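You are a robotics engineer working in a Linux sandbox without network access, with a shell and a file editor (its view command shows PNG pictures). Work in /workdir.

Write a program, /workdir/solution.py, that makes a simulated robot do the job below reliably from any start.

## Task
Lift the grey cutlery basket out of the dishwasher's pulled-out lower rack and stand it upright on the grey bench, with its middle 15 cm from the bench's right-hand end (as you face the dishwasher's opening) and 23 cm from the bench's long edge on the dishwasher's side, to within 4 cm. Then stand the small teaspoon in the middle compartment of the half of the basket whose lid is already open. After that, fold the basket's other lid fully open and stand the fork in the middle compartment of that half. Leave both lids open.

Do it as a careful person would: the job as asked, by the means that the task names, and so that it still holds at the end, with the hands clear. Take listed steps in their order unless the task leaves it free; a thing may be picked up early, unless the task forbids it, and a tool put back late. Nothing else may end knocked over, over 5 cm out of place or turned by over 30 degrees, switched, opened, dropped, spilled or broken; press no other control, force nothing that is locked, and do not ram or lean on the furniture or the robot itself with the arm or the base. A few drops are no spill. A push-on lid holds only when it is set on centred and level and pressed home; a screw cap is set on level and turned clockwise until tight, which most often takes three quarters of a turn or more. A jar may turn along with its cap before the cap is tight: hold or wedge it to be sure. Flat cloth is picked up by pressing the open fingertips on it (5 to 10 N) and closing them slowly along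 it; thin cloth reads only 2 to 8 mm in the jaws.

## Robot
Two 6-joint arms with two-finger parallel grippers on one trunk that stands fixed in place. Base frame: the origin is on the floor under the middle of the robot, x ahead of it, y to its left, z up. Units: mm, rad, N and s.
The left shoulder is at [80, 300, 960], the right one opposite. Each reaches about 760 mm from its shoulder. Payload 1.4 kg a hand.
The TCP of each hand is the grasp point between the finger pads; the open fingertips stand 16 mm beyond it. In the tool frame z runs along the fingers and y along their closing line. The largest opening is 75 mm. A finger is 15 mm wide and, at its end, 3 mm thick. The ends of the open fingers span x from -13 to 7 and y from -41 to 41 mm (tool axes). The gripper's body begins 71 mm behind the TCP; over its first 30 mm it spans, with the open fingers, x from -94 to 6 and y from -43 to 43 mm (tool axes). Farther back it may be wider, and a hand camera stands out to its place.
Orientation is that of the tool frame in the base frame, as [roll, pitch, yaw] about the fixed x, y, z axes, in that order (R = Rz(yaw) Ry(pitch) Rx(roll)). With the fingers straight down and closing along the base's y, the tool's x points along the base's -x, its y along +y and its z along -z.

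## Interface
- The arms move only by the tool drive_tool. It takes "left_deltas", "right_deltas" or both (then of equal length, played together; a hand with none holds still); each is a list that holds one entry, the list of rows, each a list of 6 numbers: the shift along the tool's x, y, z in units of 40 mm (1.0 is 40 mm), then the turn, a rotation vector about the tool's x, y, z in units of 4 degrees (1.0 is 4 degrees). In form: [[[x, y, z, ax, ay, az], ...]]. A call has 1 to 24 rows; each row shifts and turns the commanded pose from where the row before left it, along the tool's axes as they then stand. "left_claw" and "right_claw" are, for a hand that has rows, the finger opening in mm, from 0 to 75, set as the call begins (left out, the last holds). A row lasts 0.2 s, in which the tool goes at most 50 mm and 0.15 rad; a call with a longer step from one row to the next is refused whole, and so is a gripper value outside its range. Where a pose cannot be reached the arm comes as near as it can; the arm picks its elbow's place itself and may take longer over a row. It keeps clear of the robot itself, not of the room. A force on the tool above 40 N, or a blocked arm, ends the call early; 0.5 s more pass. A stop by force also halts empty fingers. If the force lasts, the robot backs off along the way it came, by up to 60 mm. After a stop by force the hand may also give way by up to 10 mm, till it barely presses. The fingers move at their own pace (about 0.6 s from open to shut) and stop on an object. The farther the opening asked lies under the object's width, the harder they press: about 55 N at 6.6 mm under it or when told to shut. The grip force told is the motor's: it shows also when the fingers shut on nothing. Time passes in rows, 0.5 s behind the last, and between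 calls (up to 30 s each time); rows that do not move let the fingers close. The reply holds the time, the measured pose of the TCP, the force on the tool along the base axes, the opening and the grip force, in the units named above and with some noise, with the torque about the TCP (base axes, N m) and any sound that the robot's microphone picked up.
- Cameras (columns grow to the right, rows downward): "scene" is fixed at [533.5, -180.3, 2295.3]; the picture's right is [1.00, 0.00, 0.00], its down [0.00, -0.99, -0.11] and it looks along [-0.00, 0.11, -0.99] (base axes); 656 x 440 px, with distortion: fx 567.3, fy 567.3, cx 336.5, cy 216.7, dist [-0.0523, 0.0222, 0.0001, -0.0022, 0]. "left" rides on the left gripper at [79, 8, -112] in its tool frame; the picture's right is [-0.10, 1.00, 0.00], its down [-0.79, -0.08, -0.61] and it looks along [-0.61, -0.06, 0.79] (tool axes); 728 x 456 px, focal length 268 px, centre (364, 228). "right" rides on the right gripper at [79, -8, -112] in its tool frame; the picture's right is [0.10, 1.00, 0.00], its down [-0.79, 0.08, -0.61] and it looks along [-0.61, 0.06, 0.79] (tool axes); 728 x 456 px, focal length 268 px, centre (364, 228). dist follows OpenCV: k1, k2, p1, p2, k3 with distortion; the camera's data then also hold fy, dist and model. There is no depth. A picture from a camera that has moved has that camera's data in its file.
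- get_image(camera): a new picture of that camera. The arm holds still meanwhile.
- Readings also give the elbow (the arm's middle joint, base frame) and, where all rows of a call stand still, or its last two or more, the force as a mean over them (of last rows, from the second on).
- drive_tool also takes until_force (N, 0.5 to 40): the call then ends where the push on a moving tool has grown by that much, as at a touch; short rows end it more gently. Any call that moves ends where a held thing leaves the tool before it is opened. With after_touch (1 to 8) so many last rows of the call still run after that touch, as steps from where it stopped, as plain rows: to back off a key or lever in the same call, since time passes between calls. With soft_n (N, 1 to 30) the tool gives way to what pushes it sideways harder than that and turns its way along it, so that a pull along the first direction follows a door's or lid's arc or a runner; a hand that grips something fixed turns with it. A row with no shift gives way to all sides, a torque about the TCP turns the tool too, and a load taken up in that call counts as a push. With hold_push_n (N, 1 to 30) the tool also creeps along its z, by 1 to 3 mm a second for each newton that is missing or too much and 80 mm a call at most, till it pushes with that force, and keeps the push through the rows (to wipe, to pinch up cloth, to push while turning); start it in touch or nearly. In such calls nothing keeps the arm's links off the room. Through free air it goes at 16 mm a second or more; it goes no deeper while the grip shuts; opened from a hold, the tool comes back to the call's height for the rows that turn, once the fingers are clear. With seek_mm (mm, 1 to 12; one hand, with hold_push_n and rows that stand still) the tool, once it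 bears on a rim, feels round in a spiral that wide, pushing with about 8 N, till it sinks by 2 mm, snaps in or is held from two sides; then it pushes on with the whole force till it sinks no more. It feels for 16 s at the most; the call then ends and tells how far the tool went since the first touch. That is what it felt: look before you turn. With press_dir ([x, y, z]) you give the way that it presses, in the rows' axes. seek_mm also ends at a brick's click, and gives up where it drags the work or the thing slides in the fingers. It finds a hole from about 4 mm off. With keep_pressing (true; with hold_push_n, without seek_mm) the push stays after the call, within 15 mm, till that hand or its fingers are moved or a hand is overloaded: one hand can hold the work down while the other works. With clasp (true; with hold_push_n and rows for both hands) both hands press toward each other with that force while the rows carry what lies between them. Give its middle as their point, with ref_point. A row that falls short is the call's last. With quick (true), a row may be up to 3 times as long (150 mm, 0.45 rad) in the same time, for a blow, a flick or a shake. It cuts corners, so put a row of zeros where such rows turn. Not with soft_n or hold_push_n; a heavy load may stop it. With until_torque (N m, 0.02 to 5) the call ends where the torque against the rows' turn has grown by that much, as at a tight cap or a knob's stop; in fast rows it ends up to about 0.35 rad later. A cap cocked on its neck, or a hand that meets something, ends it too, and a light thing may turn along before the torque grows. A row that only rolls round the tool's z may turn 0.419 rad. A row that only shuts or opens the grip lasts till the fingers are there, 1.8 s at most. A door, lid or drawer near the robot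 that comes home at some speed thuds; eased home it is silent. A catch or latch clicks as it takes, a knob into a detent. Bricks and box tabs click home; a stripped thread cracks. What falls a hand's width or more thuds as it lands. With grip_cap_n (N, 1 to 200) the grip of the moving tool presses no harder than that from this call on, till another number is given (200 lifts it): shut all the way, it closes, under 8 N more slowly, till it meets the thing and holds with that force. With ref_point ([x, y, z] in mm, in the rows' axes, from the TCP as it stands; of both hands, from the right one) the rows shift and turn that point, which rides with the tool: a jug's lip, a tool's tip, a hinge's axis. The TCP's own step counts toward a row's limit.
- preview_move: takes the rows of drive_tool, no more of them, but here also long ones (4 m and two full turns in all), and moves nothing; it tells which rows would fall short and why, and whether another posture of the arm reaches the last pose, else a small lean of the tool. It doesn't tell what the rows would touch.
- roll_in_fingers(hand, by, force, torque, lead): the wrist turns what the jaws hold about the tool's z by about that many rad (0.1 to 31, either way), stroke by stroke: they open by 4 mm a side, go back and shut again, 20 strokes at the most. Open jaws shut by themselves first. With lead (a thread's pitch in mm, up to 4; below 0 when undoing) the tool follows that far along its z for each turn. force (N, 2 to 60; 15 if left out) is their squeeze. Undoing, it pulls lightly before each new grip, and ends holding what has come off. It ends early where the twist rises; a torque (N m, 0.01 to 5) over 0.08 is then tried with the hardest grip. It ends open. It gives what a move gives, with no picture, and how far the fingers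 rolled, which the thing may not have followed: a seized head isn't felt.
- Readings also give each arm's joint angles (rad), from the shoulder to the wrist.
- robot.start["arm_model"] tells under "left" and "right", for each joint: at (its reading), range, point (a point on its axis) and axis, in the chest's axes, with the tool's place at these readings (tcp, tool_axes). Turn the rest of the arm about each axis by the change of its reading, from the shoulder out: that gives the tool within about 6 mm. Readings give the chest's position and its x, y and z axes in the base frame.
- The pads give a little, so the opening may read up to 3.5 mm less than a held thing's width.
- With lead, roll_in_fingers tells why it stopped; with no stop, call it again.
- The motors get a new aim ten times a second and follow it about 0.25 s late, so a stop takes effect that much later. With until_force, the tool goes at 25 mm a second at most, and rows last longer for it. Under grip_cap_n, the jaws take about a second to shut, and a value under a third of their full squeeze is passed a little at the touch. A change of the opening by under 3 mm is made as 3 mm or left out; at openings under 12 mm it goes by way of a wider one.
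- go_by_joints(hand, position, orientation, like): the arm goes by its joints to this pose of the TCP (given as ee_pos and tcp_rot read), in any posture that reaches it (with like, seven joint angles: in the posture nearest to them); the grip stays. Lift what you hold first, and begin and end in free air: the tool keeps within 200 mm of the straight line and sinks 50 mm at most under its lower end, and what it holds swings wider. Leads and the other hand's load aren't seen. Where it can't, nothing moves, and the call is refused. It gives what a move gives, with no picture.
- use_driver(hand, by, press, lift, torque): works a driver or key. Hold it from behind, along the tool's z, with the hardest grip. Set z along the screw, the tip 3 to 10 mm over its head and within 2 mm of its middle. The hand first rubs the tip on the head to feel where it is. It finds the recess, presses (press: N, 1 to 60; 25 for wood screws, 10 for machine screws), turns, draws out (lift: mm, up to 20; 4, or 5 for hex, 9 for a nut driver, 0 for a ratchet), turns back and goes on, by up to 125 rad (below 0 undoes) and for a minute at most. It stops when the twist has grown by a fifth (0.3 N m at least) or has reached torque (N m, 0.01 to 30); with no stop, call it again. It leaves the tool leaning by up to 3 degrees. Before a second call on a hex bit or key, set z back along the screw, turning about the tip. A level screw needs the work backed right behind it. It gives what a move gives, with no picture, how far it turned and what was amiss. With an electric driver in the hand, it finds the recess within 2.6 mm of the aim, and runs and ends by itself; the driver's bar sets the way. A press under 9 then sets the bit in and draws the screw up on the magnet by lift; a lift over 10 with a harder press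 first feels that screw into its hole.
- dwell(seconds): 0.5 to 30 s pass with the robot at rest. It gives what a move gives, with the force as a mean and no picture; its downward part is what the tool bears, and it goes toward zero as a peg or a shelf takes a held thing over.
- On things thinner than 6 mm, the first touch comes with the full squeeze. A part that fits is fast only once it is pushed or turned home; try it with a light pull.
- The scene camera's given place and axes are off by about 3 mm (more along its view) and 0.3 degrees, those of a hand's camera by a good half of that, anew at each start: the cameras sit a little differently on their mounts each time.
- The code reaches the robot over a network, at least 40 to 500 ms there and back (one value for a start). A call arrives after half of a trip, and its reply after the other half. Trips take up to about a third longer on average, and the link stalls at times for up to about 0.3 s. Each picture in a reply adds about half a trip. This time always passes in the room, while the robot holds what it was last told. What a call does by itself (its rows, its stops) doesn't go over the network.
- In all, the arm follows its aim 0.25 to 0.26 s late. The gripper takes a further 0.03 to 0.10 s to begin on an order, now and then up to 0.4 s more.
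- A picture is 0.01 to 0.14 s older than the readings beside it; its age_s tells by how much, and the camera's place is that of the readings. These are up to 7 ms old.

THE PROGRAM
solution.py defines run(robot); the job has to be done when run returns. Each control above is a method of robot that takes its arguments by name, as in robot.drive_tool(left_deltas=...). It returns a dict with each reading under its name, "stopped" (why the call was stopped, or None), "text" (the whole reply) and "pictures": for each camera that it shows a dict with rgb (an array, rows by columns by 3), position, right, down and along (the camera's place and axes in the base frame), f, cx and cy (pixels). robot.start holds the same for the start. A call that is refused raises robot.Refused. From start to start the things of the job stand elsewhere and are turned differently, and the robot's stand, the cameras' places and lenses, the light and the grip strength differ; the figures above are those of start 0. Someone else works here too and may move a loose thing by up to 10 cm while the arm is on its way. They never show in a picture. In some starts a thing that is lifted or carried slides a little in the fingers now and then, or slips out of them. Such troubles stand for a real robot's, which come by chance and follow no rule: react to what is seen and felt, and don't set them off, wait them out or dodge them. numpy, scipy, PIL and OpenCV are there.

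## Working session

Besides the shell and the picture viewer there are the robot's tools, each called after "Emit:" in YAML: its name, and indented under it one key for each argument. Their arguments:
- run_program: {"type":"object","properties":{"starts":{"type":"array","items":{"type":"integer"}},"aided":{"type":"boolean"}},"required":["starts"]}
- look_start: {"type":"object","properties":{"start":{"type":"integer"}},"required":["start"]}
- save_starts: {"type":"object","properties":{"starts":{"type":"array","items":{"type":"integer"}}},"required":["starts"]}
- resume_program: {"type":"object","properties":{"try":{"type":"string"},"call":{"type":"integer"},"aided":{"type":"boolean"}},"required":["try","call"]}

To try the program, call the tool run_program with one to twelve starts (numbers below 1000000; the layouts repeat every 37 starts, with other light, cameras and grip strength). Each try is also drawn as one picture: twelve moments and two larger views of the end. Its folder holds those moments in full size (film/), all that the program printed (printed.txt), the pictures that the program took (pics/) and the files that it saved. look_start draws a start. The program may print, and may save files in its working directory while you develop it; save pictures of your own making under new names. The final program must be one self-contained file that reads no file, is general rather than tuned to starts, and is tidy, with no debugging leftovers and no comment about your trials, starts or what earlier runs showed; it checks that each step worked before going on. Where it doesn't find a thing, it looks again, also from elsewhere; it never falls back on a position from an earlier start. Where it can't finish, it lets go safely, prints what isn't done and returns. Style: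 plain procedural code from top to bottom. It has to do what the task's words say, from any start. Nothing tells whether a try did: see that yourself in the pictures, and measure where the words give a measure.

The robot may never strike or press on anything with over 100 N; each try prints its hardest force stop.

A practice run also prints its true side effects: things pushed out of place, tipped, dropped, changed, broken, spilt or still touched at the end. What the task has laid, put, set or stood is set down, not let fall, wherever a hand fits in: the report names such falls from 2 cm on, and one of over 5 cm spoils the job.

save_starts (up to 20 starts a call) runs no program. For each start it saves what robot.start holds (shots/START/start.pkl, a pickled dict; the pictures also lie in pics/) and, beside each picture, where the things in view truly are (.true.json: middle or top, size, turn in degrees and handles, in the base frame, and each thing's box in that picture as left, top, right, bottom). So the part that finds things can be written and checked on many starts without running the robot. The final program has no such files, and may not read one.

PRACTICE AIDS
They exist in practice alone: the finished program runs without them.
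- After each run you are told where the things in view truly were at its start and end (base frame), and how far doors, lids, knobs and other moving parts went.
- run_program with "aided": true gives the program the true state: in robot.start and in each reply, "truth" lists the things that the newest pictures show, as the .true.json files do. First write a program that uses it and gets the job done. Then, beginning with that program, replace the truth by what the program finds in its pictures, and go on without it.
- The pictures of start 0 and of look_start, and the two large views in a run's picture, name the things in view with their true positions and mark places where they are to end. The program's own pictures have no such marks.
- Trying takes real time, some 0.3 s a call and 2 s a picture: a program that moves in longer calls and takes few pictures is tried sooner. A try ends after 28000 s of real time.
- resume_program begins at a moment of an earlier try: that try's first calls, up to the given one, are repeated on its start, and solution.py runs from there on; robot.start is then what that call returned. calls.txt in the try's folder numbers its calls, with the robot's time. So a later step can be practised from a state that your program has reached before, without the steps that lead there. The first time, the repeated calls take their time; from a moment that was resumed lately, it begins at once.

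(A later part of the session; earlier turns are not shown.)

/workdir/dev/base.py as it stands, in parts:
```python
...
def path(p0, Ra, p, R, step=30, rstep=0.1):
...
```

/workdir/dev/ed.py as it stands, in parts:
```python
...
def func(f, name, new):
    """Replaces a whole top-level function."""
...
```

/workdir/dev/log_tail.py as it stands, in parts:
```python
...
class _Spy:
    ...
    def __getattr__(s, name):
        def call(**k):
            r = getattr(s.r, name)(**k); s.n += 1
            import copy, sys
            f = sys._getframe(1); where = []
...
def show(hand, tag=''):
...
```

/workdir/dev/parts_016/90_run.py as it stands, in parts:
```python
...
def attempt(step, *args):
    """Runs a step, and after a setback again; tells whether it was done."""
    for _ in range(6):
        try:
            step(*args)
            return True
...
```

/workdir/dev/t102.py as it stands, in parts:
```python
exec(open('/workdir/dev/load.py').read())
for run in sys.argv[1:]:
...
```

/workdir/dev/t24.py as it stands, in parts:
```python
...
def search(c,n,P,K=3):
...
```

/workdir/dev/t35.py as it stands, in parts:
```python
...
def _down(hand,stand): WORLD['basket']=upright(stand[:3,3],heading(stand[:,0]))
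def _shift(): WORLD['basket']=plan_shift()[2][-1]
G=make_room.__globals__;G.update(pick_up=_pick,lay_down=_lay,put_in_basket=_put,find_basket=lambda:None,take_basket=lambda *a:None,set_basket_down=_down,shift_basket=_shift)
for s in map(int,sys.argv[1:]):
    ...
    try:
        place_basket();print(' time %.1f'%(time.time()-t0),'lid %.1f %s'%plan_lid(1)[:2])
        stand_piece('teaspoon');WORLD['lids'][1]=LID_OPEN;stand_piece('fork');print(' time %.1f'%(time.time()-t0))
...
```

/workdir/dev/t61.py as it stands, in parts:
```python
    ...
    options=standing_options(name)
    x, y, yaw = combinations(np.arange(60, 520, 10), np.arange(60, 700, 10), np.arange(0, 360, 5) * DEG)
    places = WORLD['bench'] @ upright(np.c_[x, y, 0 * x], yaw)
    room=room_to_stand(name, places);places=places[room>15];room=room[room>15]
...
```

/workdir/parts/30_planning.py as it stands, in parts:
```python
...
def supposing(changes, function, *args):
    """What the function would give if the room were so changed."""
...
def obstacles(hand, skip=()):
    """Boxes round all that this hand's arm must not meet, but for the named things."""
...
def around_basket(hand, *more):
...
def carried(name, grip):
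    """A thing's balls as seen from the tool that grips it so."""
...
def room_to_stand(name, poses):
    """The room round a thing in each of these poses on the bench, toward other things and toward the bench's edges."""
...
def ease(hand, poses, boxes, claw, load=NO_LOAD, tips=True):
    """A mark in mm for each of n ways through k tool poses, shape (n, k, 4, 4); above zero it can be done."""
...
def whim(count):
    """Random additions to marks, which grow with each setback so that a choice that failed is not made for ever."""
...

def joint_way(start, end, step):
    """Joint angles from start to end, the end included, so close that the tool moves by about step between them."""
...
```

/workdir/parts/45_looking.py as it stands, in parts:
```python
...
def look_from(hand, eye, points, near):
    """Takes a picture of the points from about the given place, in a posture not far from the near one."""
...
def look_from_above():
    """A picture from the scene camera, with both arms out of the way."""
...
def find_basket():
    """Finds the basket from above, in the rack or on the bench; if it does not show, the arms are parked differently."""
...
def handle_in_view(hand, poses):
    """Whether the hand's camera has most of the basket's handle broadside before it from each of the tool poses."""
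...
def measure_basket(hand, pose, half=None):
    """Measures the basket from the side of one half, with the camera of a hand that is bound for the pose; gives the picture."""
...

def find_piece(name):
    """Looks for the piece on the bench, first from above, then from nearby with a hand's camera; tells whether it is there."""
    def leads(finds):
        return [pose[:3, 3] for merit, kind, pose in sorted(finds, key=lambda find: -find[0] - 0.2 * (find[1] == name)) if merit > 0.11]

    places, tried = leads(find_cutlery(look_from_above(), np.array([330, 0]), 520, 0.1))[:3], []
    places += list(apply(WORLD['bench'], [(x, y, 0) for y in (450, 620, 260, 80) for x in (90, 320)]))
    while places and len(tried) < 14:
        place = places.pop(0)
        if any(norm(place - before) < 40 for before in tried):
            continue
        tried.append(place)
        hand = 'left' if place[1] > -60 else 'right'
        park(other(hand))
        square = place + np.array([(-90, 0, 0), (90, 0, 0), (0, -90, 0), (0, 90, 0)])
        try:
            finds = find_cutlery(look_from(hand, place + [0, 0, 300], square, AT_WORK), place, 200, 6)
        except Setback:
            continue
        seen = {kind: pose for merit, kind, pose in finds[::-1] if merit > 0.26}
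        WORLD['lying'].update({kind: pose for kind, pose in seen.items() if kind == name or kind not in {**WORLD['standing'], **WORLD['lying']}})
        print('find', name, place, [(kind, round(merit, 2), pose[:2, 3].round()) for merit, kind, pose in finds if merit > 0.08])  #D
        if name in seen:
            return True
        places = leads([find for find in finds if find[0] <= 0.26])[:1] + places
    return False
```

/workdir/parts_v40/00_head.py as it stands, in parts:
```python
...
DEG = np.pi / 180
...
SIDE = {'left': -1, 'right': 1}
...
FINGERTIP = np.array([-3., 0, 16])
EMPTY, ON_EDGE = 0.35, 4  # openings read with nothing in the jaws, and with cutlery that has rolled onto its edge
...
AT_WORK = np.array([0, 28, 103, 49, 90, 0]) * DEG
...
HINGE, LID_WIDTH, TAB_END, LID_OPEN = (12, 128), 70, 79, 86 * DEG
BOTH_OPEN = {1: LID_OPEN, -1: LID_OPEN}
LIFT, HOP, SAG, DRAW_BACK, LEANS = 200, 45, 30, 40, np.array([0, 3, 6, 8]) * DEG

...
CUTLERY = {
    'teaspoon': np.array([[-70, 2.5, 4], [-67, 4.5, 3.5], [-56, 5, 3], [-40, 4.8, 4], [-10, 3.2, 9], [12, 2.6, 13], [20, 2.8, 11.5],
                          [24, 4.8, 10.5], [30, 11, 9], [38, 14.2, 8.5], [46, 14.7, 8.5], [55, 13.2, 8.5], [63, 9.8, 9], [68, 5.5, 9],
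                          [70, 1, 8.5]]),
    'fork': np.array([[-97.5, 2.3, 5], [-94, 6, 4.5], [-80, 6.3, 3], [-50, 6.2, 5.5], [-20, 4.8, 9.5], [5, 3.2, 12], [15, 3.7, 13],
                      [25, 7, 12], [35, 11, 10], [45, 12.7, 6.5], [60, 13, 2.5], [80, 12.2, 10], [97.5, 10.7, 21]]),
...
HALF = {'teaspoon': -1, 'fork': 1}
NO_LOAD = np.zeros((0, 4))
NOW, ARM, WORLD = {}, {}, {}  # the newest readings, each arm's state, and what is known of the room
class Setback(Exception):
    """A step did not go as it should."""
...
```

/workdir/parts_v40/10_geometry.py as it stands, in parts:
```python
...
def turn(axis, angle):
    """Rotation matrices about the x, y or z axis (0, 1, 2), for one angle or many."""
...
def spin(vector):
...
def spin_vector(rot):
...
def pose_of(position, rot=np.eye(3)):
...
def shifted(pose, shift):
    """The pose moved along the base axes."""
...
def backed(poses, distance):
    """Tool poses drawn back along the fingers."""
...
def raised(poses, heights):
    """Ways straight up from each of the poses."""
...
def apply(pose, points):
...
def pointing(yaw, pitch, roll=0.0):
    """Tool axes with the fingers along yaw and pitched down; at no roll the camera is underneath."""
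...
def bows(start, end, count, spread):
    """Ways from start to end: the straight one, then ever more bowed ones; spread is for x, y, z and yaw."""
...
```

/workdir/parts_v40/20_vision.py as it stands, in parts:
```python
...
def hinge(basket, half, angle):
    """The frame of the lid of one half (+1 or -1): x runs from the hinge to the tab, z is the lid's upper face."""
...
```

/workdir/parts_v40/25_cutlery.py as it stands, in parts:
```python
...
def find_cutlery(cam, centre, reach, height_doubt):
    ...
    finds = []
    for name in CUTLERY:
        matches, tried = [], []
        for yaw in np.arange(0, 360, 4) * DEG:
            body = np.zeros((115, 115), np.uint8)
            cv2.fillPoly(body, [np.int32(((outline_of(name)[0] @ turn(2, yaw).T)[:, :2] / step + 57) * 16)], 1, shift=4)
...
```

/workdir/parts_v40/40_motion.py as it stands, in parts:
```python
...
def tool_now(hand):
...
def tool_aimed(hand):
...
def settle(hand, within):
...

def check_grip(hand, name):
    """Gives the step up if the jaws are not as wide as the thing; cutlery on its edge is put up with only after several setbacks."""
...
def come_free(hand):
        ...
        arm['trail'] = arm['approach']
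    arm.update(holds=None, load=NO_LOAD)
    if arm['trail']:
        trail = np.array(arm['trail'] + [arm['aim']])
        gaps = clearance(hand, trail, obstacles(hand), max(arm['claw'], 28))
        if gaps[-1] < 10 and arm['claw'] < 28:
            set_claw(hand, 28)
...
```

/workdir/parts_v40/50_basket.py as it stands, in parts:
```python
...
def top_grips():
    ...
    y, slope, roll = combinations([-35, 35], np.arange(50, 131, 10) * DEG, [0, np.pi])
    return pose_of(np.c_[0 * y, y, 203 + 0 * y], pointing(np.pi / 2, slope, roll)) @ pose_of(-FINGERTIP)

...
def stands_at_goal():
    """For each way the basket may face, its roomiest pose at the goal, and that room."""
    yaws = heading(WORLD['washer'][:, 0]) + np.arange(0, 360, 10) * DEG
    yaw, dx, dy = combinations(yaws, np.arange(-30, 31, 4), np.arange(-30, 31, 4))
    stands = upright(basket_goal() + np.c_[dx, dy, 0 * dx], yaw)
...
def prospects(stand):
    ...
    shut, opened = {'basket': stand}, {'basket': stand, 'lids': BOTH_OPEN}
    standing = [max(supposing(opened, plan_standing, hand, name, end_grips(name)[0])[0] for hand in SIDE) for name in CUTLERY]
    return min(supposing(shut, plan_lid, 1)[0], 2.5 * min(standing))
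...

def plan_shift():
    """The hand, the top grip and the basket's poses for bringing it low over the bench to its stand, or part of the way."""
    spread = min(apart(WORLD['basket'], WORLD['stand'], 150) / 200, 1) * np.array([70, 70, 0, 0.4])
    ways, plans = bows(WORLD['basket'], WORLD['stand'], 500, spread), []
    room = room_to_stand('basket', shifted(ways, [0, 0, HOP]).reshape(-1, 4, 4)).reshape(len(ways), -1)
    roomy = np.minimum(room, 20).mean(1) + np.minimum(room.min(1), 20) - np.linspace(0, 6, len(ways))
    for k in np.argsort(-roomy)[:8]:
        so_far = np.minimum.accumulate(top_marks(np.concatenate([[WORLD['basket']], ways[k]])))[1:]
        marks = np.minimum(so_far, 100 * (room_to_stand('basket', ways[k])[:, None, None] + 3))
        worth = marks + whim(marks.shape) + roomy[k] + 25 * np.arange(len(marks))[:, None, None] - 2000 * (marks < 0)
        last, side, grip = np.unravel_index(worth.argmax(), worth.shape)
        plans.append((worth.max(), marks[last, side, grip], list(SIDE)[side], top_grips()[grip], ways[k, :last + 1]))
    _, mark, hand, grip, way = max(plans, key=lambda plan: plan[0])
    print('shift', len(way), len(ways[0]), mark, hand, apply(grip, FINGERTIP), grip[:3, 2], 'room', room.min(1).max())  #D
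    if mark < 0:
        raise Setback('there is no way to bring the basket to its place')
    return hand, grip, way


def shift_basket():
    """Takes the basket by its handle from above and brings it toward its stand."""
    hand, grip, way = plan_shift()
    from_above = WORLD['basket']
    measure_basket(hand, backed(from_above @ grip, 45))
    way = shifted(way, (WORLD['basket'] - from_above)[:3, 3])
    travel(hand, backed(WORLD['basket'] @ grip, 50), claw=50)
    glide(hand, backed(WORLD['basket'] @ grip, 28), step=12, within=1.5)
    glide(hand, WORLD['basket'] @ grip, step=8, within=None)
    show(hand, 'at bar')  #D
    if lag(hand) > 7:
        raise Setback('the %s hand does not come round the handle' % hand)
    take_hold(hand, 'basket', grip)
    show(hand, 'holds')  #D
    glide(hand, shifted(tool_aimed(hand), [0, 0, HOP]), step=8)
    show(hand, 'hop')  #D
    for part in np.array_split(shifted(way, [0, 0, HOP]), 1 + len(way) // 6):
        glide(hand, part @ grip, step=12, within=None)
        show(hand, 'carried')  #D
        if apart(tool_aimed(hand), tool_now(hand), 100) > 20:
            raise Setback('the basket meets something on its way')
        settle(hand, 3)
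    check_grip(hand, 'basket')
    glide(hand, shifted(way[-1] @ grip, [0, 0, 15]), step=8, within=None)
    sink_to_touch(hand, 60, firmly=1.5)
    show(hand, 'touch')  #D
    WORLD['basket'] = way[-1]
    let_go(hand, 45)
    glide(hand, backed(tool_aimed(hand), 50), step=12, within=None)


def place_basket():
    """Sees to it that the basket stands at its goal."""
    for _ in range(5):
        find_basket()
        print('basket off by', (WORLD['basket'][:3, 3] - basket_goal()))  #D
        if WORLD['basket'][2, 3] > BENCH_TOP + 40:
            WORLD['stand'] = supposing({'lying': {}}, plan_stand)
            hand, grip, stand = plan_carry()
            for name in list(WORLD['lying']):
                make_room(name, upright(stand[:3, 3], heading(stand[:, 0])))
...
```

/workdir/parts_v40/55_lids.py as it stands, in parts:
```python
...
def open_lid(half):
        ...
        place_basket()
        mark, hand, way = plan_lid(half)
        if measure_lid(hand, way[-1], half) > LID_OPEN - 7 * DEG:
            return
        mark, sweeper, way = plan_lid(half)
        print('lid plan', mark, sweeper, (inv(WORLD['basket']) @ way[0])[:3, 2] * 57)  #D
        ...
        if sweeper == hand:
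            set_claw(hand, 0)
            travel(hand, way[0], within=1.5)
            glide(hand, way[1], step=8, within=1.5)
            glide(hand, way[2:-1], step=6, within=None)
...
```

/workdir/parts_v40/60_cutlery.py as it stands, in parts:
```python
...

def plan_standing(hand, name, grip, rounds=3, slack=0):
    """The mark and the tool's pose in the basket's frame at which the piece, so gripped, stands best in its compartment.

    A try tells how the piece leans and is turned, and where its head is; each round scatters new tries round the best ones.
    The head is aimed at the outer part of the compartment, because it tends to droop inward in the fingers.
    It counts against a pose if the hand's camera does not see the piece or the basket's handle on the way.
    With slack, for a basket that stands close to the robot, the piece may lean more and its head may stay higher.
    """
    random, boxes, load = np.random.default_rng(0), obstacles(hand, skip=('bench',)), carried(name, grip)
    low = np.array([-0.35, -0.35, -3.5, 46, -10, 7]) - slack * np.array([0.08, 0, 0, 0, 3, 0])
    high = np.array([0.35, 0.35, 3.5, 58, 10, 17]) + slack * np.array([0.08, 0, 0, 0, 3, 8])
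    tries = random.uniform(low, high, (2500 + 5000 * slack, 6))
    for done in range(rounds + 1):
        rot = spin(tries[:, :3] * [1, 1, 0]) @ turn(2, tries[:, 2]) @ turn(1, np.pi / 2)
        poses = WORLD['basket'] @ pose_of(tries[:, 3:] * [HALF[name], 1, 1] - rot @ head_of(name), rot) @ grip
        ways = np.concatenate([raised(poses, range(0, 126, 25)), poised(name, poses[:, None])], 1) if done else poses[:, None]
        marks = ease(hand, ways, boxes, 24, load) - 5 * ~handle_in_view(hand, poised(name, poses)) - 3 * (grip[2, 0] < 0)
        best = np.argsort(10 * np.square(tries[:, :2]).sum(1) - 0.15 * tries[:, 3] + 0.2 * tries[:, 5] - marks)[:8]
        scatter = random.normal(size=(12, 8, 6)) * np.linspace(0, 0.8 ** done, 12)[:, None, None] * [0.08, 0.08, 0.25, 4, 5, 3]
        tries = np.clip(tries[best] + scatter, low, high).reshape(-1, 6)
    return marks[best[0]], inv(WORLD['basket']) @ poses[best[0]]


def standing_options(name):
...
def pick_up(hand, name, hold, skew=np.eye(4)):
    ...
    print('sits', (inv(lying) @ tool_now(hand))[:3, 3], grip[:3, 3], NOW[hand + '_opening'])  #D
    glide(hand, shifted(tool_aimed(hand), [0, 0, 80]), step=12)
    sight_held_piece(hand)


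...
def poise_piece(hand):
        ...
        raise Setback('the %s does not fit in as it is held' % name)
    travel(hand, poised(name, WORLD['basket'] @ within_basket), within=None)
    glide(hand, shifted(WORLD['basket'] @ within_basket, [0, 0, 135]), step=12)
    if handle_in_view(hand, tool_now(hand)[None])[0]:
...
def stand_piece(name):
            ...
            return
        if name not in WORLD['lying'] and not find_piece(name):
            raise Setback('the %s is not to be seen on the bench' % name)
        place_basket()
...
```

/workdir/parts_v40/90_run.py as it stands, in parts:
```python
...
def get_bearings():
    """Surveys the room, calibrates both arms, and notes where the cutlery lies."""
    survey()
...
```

View /workdir/view/a.png

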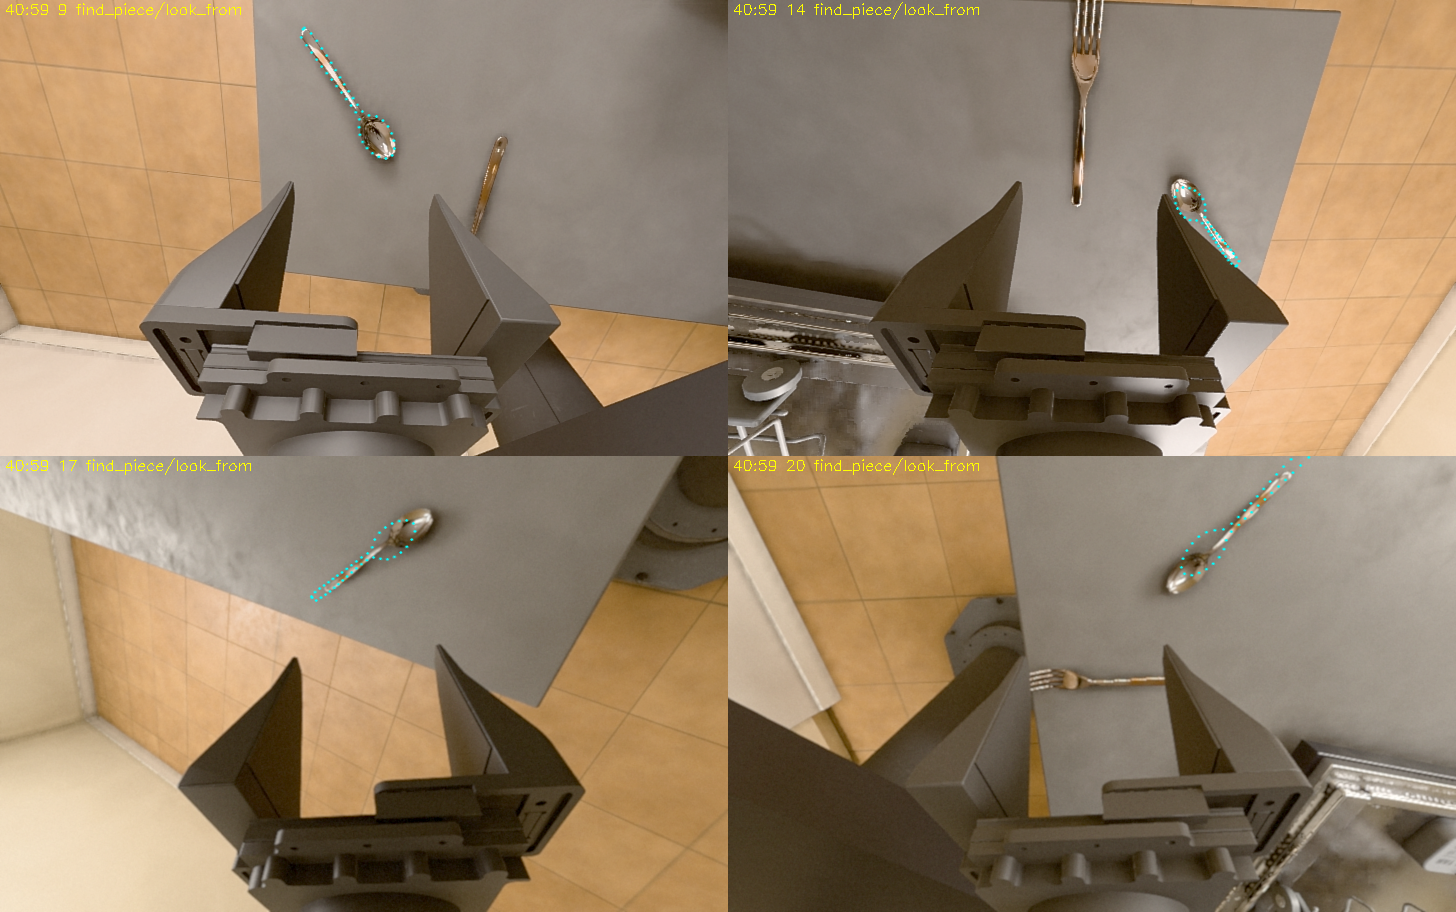

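```bash
cd /workdir; cat > /tmp/e2.py <<'E'
import sys;sys.path.insert(0,'/workdir/dev');from ed import *
func('45','find_piece','''def find_piece(name):
    """Looks for the piece on the bench, first from above, then from nearby with a hand's camera; tells whether it is there."""
    def leads(finds, least):
        known = [pose[:3, 3] for kind, pose in WORLD['lying'].items() if kind != name]
        return [pose[:3, 3] for merit, kind, pose in sorted(finds, key=lambda find: -find[0] - 0.2 * (find[1] == name))
                if merit > least and all(norm(pose[:3, 3] - place) > 35 for place in known)]

    places, tried = leads(find_cutlery(look_from_above(), np.array([330, 0]), 520, 0.1), 0.11)[:3], []
    places += list(apply(WORLD['bench'], [(x, y, 0) for y in (450, 620, 260, 80) for x in (90, 320)]))
    while places and len(tried) < 16:
        place = places.pop(0)
        if sum(norm(place - before) < 40 for before in tried) > 1:
            continue
        tried.append(place)
        hand = 'left' if place[1] > -60 else 'right'
        park(other(hand))
        square = place + np.array([(-115, 0, 0), (115, 0, 0), (0, -115, 0), (0, 115, 0)])
        try:
            finds = find_cutlery(look_from(hand, place + [0, 0, 300], square, AT_WORK), place, 200, 6)
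        except Setback:
            continue
        seen = {kind: pose for merit, kind, pose in finds[::-1] if merit > 0.26}
        WORLD['lying'].update({kind: pose for kind, pose in seen.items() if kind == name or kind in missing_pieces()})
        print('find', name, place, [(kind, round(merit, 2), pose[:2, 3].round()) for merit, kind, pose in finds if merit > 0.08])  #D
        if name in seen:
            return True
        places = leads(finds, 0.2)[:1] + places + leads(finds, 0.11)[:1]
    return False


def missing_pieces():
    return [name for name in CUTLERY if name not in WORLD['lying'] and name not in WORLD['standing']]


def find_missing_pieces():
    for name in CUTLERY:
        if name in missing_pieces():
            find_piece(name)
''')
sub('90',"""    for name in CUTLERY:
        if name not in WORLD['lying']:
            find_piece(name)
""","""    find_missing_pieces()
""")
sub('90','"""Surveys the room, calibrates both arms, and notes where the cutlery lies."""','"""Surveys the room, calibrates both arms, and notes where the cutlery lies."""')
sub('60',"""        if name not in WORLD['lying'] and not find_piece(name):
""","""        find_missing_pieces()
        if name not in WORLD['lying']:
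""")
sub('50',"""    for _ in range(5):
        find_basket()
""","""    for _ in range(6):
        find_basket()
""")
sub('50',"""            hand, grip, stand = plan_carry()
            for name""","""            if WORLD['setbacks']:
                find_missing_pieces()
            hand, grip, stand = plan_carry()
            for name""")
# grips
func('40','check_grip','''def check_grip(hand, name, fresh=False):
    """Gives the step up if the jaws are not as wide as the thing.

    Freshly taken cutlery that has rolled onto its edge is put up with only after several setbacks.
    """
    least, most = (8, 26) if name == 'basket' else (ON_EDGE if fresh and WORLD['setbacks'] < 5 else EMPTY, 18)
    if not least < NOW[hand + '_opening'] < most:
        raise Setback('the %s hand does not hold the %s: it is %.1f mm open' % (hand, name, NOW[hand + '_opening']))
''')
sub('40',"""    set_claw(hand, 0)
    check_grip(hand, name)
""","""    set_claw(hand, 0)
    check_grip(hand, name, fresh=True)
""")
sub('60',"""    glide(hand, shifted(tool_aimed(hand), [0, 0, 80]), step=12)
""","""    glide(hand, shifted(tool_aimed(hand), [0, 0, 80]), step=12)
    check_grip(hand, name, fresh=True)
""")
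sub('40',"""    arm.update(holds=None, load=NO_LOAD)
    if arm['trail']:
""","""    arm.update(holds=None, load=NO_LOAD)
    if arm['claw'] == 0 and NOW[hand + '_opening'] > EMPTY:
        set_claw(hand, 45)
    if arm['trail']:
""")
# search helper
sub('30',"""def joint_way(""",'''def search(rate, low, high, spread, count, rounds):
    """The mark and the poses of the best try between the bounds; each round scatters new tries round the best ones.

    rate is given the tries and whether they are the first, and gives their worth, their marks and their poses.
    """
    random = np.random.default_rng(0)
    tries = random.uniform(low, high, (count, len(low)))
    for done in range(rounds + 1):
        worth, marks, poses = rate(tries, done == 0)
        best = np.argsort(-worth)[:8]
        scatter = random.normal(size=(12, 8, len(low))) * np.linspace(0, 0.8 ** done, 12)[:, None, None] * spread
        tries = np.clip(tries[best] + scatter, low, high).reshape(-1, len(low))
    return marks[best[0]], poses[best[0]]


def joint_way(''')
func('60','plan_standing','''def plan_standing(hand, name, grip, rounds=3, slack=0):
    """The mark and the tool's pose in the basket's frame at which the piece, so gripped, stands best in its compartment.

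    A try tells how the piece leans and is turned, and where its head is.
    The head is aimed at the outer part of the compartment, because it tends to droop inward in the fingers.
    It counts against a pose if the hand's camera does not see the piece or the basket's handle on the way.
    With slack, for a basket that stands close to the robot, the piece may lean more and its head may stay higher.
    """
    boxes, load = obstacles(hand, skip=('bench',)), carried(name, grip)

    def rate(tries, first):
        rot = spin(tries[:, :3] * [1, 1, 0]) @ turn(2, tries[:, 2]) @ turn(1, np.pi / 2)
        poses = WORLD['basket'] @ pose_of(tries[:, 3:] * [HALF[name], 1, 1] - rot @ head_of(name), rot) @ grip
        ways = poses[:, None] if first else np.concatenate([raised(poses, range(0, 126, 25)), poised(name, poses[:, None])], 1)
        marks = ease(hand, ways, boxes, 24, load) - 5 * ~handle_in_view(hand, poised(name, poses)) - 3 * (grip[2, 0] < 0)
        twist = norm(spin_vector(poses[:, :3, :3] @ tool_aimed(hand)[:3, :3].T), axis=1) if ARM[hand]['holds'] else 0
        return marks - 10 * np.square(tries[:, :2]).sum(1) + 0.15 * tries[:, 3] - 0.2 * tries[:, 5] - rounds / 2 * twist, marks, poses

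    low = np.array([-0.35, -0.35, -3.5, 46, -10, 7]) - slack * np.array([0.08, 0, 0, 0, 3, 0])
    high = np.array([0.35, 0.35, 3.5, 58, 10, 17]) + slack * np.array([0.08, 0, 0, 0, 3, 8])
    mark, pose = search(rate, low, high, [0.08, 0.08, 0.25, 4, 5, 3], 2500 + 5000 * slack, rounds)
    return mark, inv(WORLD['basket']) @ pose
''')
func('55','plan_lid','''def plan_sweep(hand, half):
    """The mark and the tool poses of the best way for the hand's shut fingers to come under the lid's tab and sweep it open."""
    basket, start = WORLD['basket'], WORLD['lids'][half]
    tips = [apply(hinge(basket, half, start), [[TAB_END + 22, 0, -26], [TAB_END - 5, 0, -24], [TAB_END - 5, 0, 8]])]
    tips += [apply(hinge(basket, half, angle), [[LID_WIDTH + 1, 0, 0]]) for angle in np.linspace(min(start + 0.3, LID_OPEN), LID_OPEN, 6)]
    tips += [apply(hinge(basket, half, LID_OPEN), [[TAB_END, 0, -45]])]
    around, close = around_basket(hand), supposing({'lids': BOTH_OPEN}, obstacles, hand)

    def rate(tries, _):
        skew, pitch, roll = tries.T
        rot = basket[:3, :3] @ pointing(np.pi * (half > 0) + skew, pitch, roll)
        ways = pose_of(np.vstack(tips) - (rot @ FINGERTIP)[:, None], rot[:, None])
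        marks = ease(hand, ways[:, [0, 1, 5, -2, -1]], around, 0)
        able = marks > -15
        if able.any():
            marks[able] = np.minimum(marks[able], 4 * ease(hand, ways[able][:, [1, 3, 5, -2]], close, 0, tips=False))
        worth = np.minimum(marks, 30) - 30 * pitch - 8 * np.maximum(np.cos(roll), 0) - 15 * np.abs(skew) + 10 * np.minimum(marks - 8, 0)
        return worth, marks - 4 * np.abs(skew) - 100 * (marks < 0), ways

    return search(rate, [-1.25, 0, -3.5], [1.25, 0.6, 3.5], [0.12, 0.08, 0.2], 2000, 4)


def plan_lid(half):
    """The mark, the tool poses and the hand for opening the lid."""
    return max(((*plan_sweep(hand, half), hand) for hand in SIDE), key=lambda option: option[0])
''')
sub('55',"mark, hand, way = plan_lid(half)","_, way, hand = plan_lid(half)")
sub('55',"mark, sweeper, way = plan_lid(half)","mark, way, sweeper = plan_lid(half)")
sub('60',"""    travel(hand, poised(name, WORLD['basket'] @ within_basket), within=None)
""","""    if apart(poised(name, WORLD['basket'] @ within_basket), tool_aimed(hand), 100) > 25:
        travel(hand, poised(name, WORLD['basket'] @ within_basket), within=None)
""")
sub('00',"LIFT, HOP, SAG, DRAW_BACK, LEANS = 200, 45, 30, 40,","LIFT, HOP, SKIM, SAG, DRAW_BACK, LEANS = 200, 45, 12, 30, 40,")
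sub('50',"np.arange(0, 360, 10) * DEG\n    yaw, dx","np.arange(0, 360, 5) * DEG\n    yaw, dx")
sub('50',"np.c_[0 * y, y, 203 + 0 * y]","np.c_[0 * y, y, 205 + 0 * y]")
func('50','plan_shift','''def plan_shift():
    """The hand, the top grip and the basket's poses for bringing it low over the bench to its stand, or part of the way.

    The last stretch only skims the bench. The farther the basket is carried, the more room it needs where it is set down.
    """
    spread = min(apart(WORLD['basket'], WORLD['stand'], 150) / 200, 1) * np.array([70, 70, 0, 0.4])
    ways, plans = bows(WORLD['basket'], WORLD['stand'], 500, spread), []
    steps = np.arange(ways.shape[1])
    hops, needed = np.interp(steps[::-1], [4, 7], [SKIM, HOP])[:, None] * [0, 0, 1], np.interp(steps, [5, 9], [-3, 15])
    room = room_to_stand('basket', shifted(ways, hops).reshape(-1, 4, 4)).reshape(len(ways), -1)
    roomy = np.minimum(room, 20).mean(1) + np.minimum(room.min(1), 20) - np.linspace(0, 6, len(ways))
    for k in np.argsort(-roomy)[:8]:
        so_far = np.minimum.accumulate(top_marks(np.concatenate([[WORLD['basket']], ways[k]])))[1:]
        marks = np.minimum(so_far, 100 * (room_to_stand('basket', ways[k]) - needed)[:, None, None])
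        worth = marks + whim(marks.shape) + roomy[k] + 25 * steps[:, None, None] - 2000 * (marks < 0)
        last, side, grip = np.unravel_index(worth.argmax(), worth.shape)
        plans.append((worth.max(), marks[last, side, grip], list(SIDE)[side], top_grips()[grip], shifted(ways[k], hops)[:last + 1]))
    _, mark, hand, grip, way = max(plans, key=lambda plan: plan[0])
    print('shift', len(way), len(ways[0]), mark, hand, apply(grip, FINGERTIP), grip[:3, 2], 'room', room.min(1).max(), way[-1][:3, 3])  #D
    if mark < 0:
        raise Setback('there is no way to bring the basket to its place')
    return hand, grip, way
''')
func('50','shift_basket','''def shift_basket():
    """Takes the basket by its handle from above and brings it toward its stand."""
    hand, grip, way = plan_shift()
    from_above = WORLD['basket']
    measure_basket(hand, backed(from_above @ grip, 45))
    way, floor = shifted(way, (WORLD['basket'] - from_above)[:3, 3]), WORLD['basket'][2, 3]
    stand = shifted(way[-1], [0, 0, floor - way[-1][2, 3]])
    travel(hand, backed(WORLD['basket'] @ grip, 50), claw=50)
    glide(hand, backed(WORLD['basket'] @ grip, 28), step=12, within=1.5)
    glide(hand, WORLD['basket'] @ grip, step=8, within=None)
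    show(hand, 'at bar')  #D
    if lag(hand) > 7:
        raise Setback('the %s hand does not come round the handle' % hand)
    take_hold(hand, 'basket', grip)
    show(hand, 'holds')  #D
    glide(hand, shifted(tool_aimed(hand), [0, 0, way[0][2, 3] - floor]), step=8)
    show(hand, 'hop')  #D
    for part in np.array_split(way, 1 + len(way) // 6):
        glide(hand, part @ grip, step=12, within=None)
        show(hand, 'carried')  #D
        if apart(tool_aimed(hand), tool_now(hand), 100) > 20:
            raise Setback('the basket meets something on its way')
        settle(hand, 3)
    check_grip(hand, 'basket')
    glide(hand, shifted(stand @ grip, [0, 0, SKIM]), step=8, within=None)
    sink_to_touch(hand, 60, firmly=1.5)
    show(hand, 'touch %.1f' % (held_pose(hand)[2, 3] - floor))  #D
    if held_pose(hand)[2, 3] > floor + 10 + 0.6 * len(way):
        raise Setback('the basket rests on something other than the bench')
    WORLD['basket'] = stand
    let_go(hand, 45)
    glide(hand, backed(tool_aimed(hand), 50), step=12, within=None)
''')
E
python3 /tmp/e2.py; cat >> dev/log_tail.py <<'E'
E
python3 - <<'E'
p='/workdir/dev/log_tail.py';s=open(p).read()
s=s.replace("""            r = getattr(s.r, name)(**k); s.n += 1
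""","""            if name == 'get_image' and sum(e['call'] == name for e in _LOG) > 95: raise KeyError('too many pictures')
            r = getattr(s.r, name)(**k); s.n += 1
""");open(p,'w').write(s)
E
cat dev/t35.py
```

```text
from t16 import *
import t16,load
def _lay(hand,place): WORLD['lying'][_lay.name]=place
def _pick(hand,name,hold,skew=None): _lay.name=name
def _put(hand): WORLD['standing'][_lay.name]=HALF[_lay.name];WORLD['lying'].pop(_lay.name);print('  in by',hand)
def _down(hand,stand): WORLD['basket']=upright(stand[:3,3],heading(stand[:,0]))
def _shift(): WORLD['basket']=plan_shift()[2][-1]
G=make_room.__globals__;G.update(pick_up=_pick,lay_down=_lay,put_in_basket=_put,find_basket=lambda:None,take_basket=lambda *a:None,set_basket_down=_down,shift_basket=_shift)
for s in map(int,sys.argv[1:]):
    t=setup(s);true_cutlery(t);t0=time.time();print('== start',s)
    try:
        place_basket();print(' time %.1f'%(time.time()-t0),'lid %.1f %s'%plan_lid(1)[:2])
        stand_piece('teaspoon');WORLD['lids'][1]=LID_OPEN;stand_piece('fork');print(' time %.1f'%(time.time()-t0))
    except Setback as e: print('SETBACK',e)
```

```bash
cd /workdir; wc -l parts/*; cat dev/mk.sh; cat dev/t35.py; cat dev/t16.py
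```

```text
   59 parts/00_head.py
  124 parts/10_geometry.py
  267 parts/20_vision.py
  101 parts/25_cutlery.py
  208 parts/30_planning.py
  202 parts/40_motion.py
  200 parts/45_looking.py
  238 parts/50_basket.py
   49 parts/55_lids.py
  296 parts/60_cutlery.py
   62 parts/90_run.py
 1806 total
#!/bin/bash
# mk.sh [extra files]: development build
cd /workdir; python3 - "$@" <<'P'
import glob,sys
open('solution.py','w').write('\n\n\n'.join(open(f).read().strip('\n') for f in sorted(glob.glob('parts/[0-9]*.py'))+sys.argv[1:]+['dev/log_tail.py'])+'\n')
P
python3 -m py_compile solution.py
from t16 import *
import t16,load
def _lay(hand,place): WORLD['lying'][_lay.name]=place
def _pick(hand,name,hold,skew=None): _lay.name=name
def _put(hand): WORLD['standing'][_lay.name]=HALF[_lay.name];WORLD['lying'].pop(_lay.name);print('  in by',hand)
def _down(hand,stand): WORLD['basket']=upright(stand[:3,3],heading(stand[:,0]))
def _shift(): WORLD['basket']=plan_shift()[2][-1]
G=make_room.__globals__;G.update(pick_up=_pick,lay_down=_lay,put_in_basket=_put,find_basket=lambda:None,take_basket=lambda *a:None,set_basket_down=_down,shift_basket=_shift)
for s in map(int,sys.argv[1:]):
    t=setup(s);true_cutlery(t);t0=time.time();print('== start',s)
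    try:
        place_basket();print(' time %.1f'%(time.time()-t0),'lid %.1f %s'%plan_lid(1)[:2])
        stand_piece('teaspoon');WORLD['lids'][1]=LID_OPEN;stand_piece('fork');print(' time %.1f'%(time.time()-t0))
    except Setback as e: print('SETBACK',e)
from load import *
def setup(s):
    st,t=shot(s);NOW.update(st);WORLD.clear();WORLD.update(aside=0,lying={},standing={},setbacks=0,lids={1:0,-1:LID_OPEN})
    for h in SIDE:
        ARM[h]=dict(offset=np.zeros(6),claw=75,load=NO_LOAD,holds=None,trail=[],sightings=[],mount=inv(read_pose(h))@camera_of(st,h)['pose'])
        T=tool_at(h,PARKED);NOW[h+'_ee_pos']=T[:3,3];NOW[h+'_tcp_rot']=Rotation.from_matrix(T[:3,:3]).as_euler('xyz');rest_where_it_is(h)
    c=camera_of(st,'scene');WORLD['washer'],WORLD['basket']=find_dishwasher(c);WORLD['bench']=find_bench(c,WORLD['washer'])
    return t
def true_cutlery(t):
    for n in CUTLERY:
        if n in t:
            c=np.array(t[n]['centre']);h=np.array(t[n]['handles'][0]);WORLD['lying'][n]=upright([c[0],c[1],710],heading(c-h))
```

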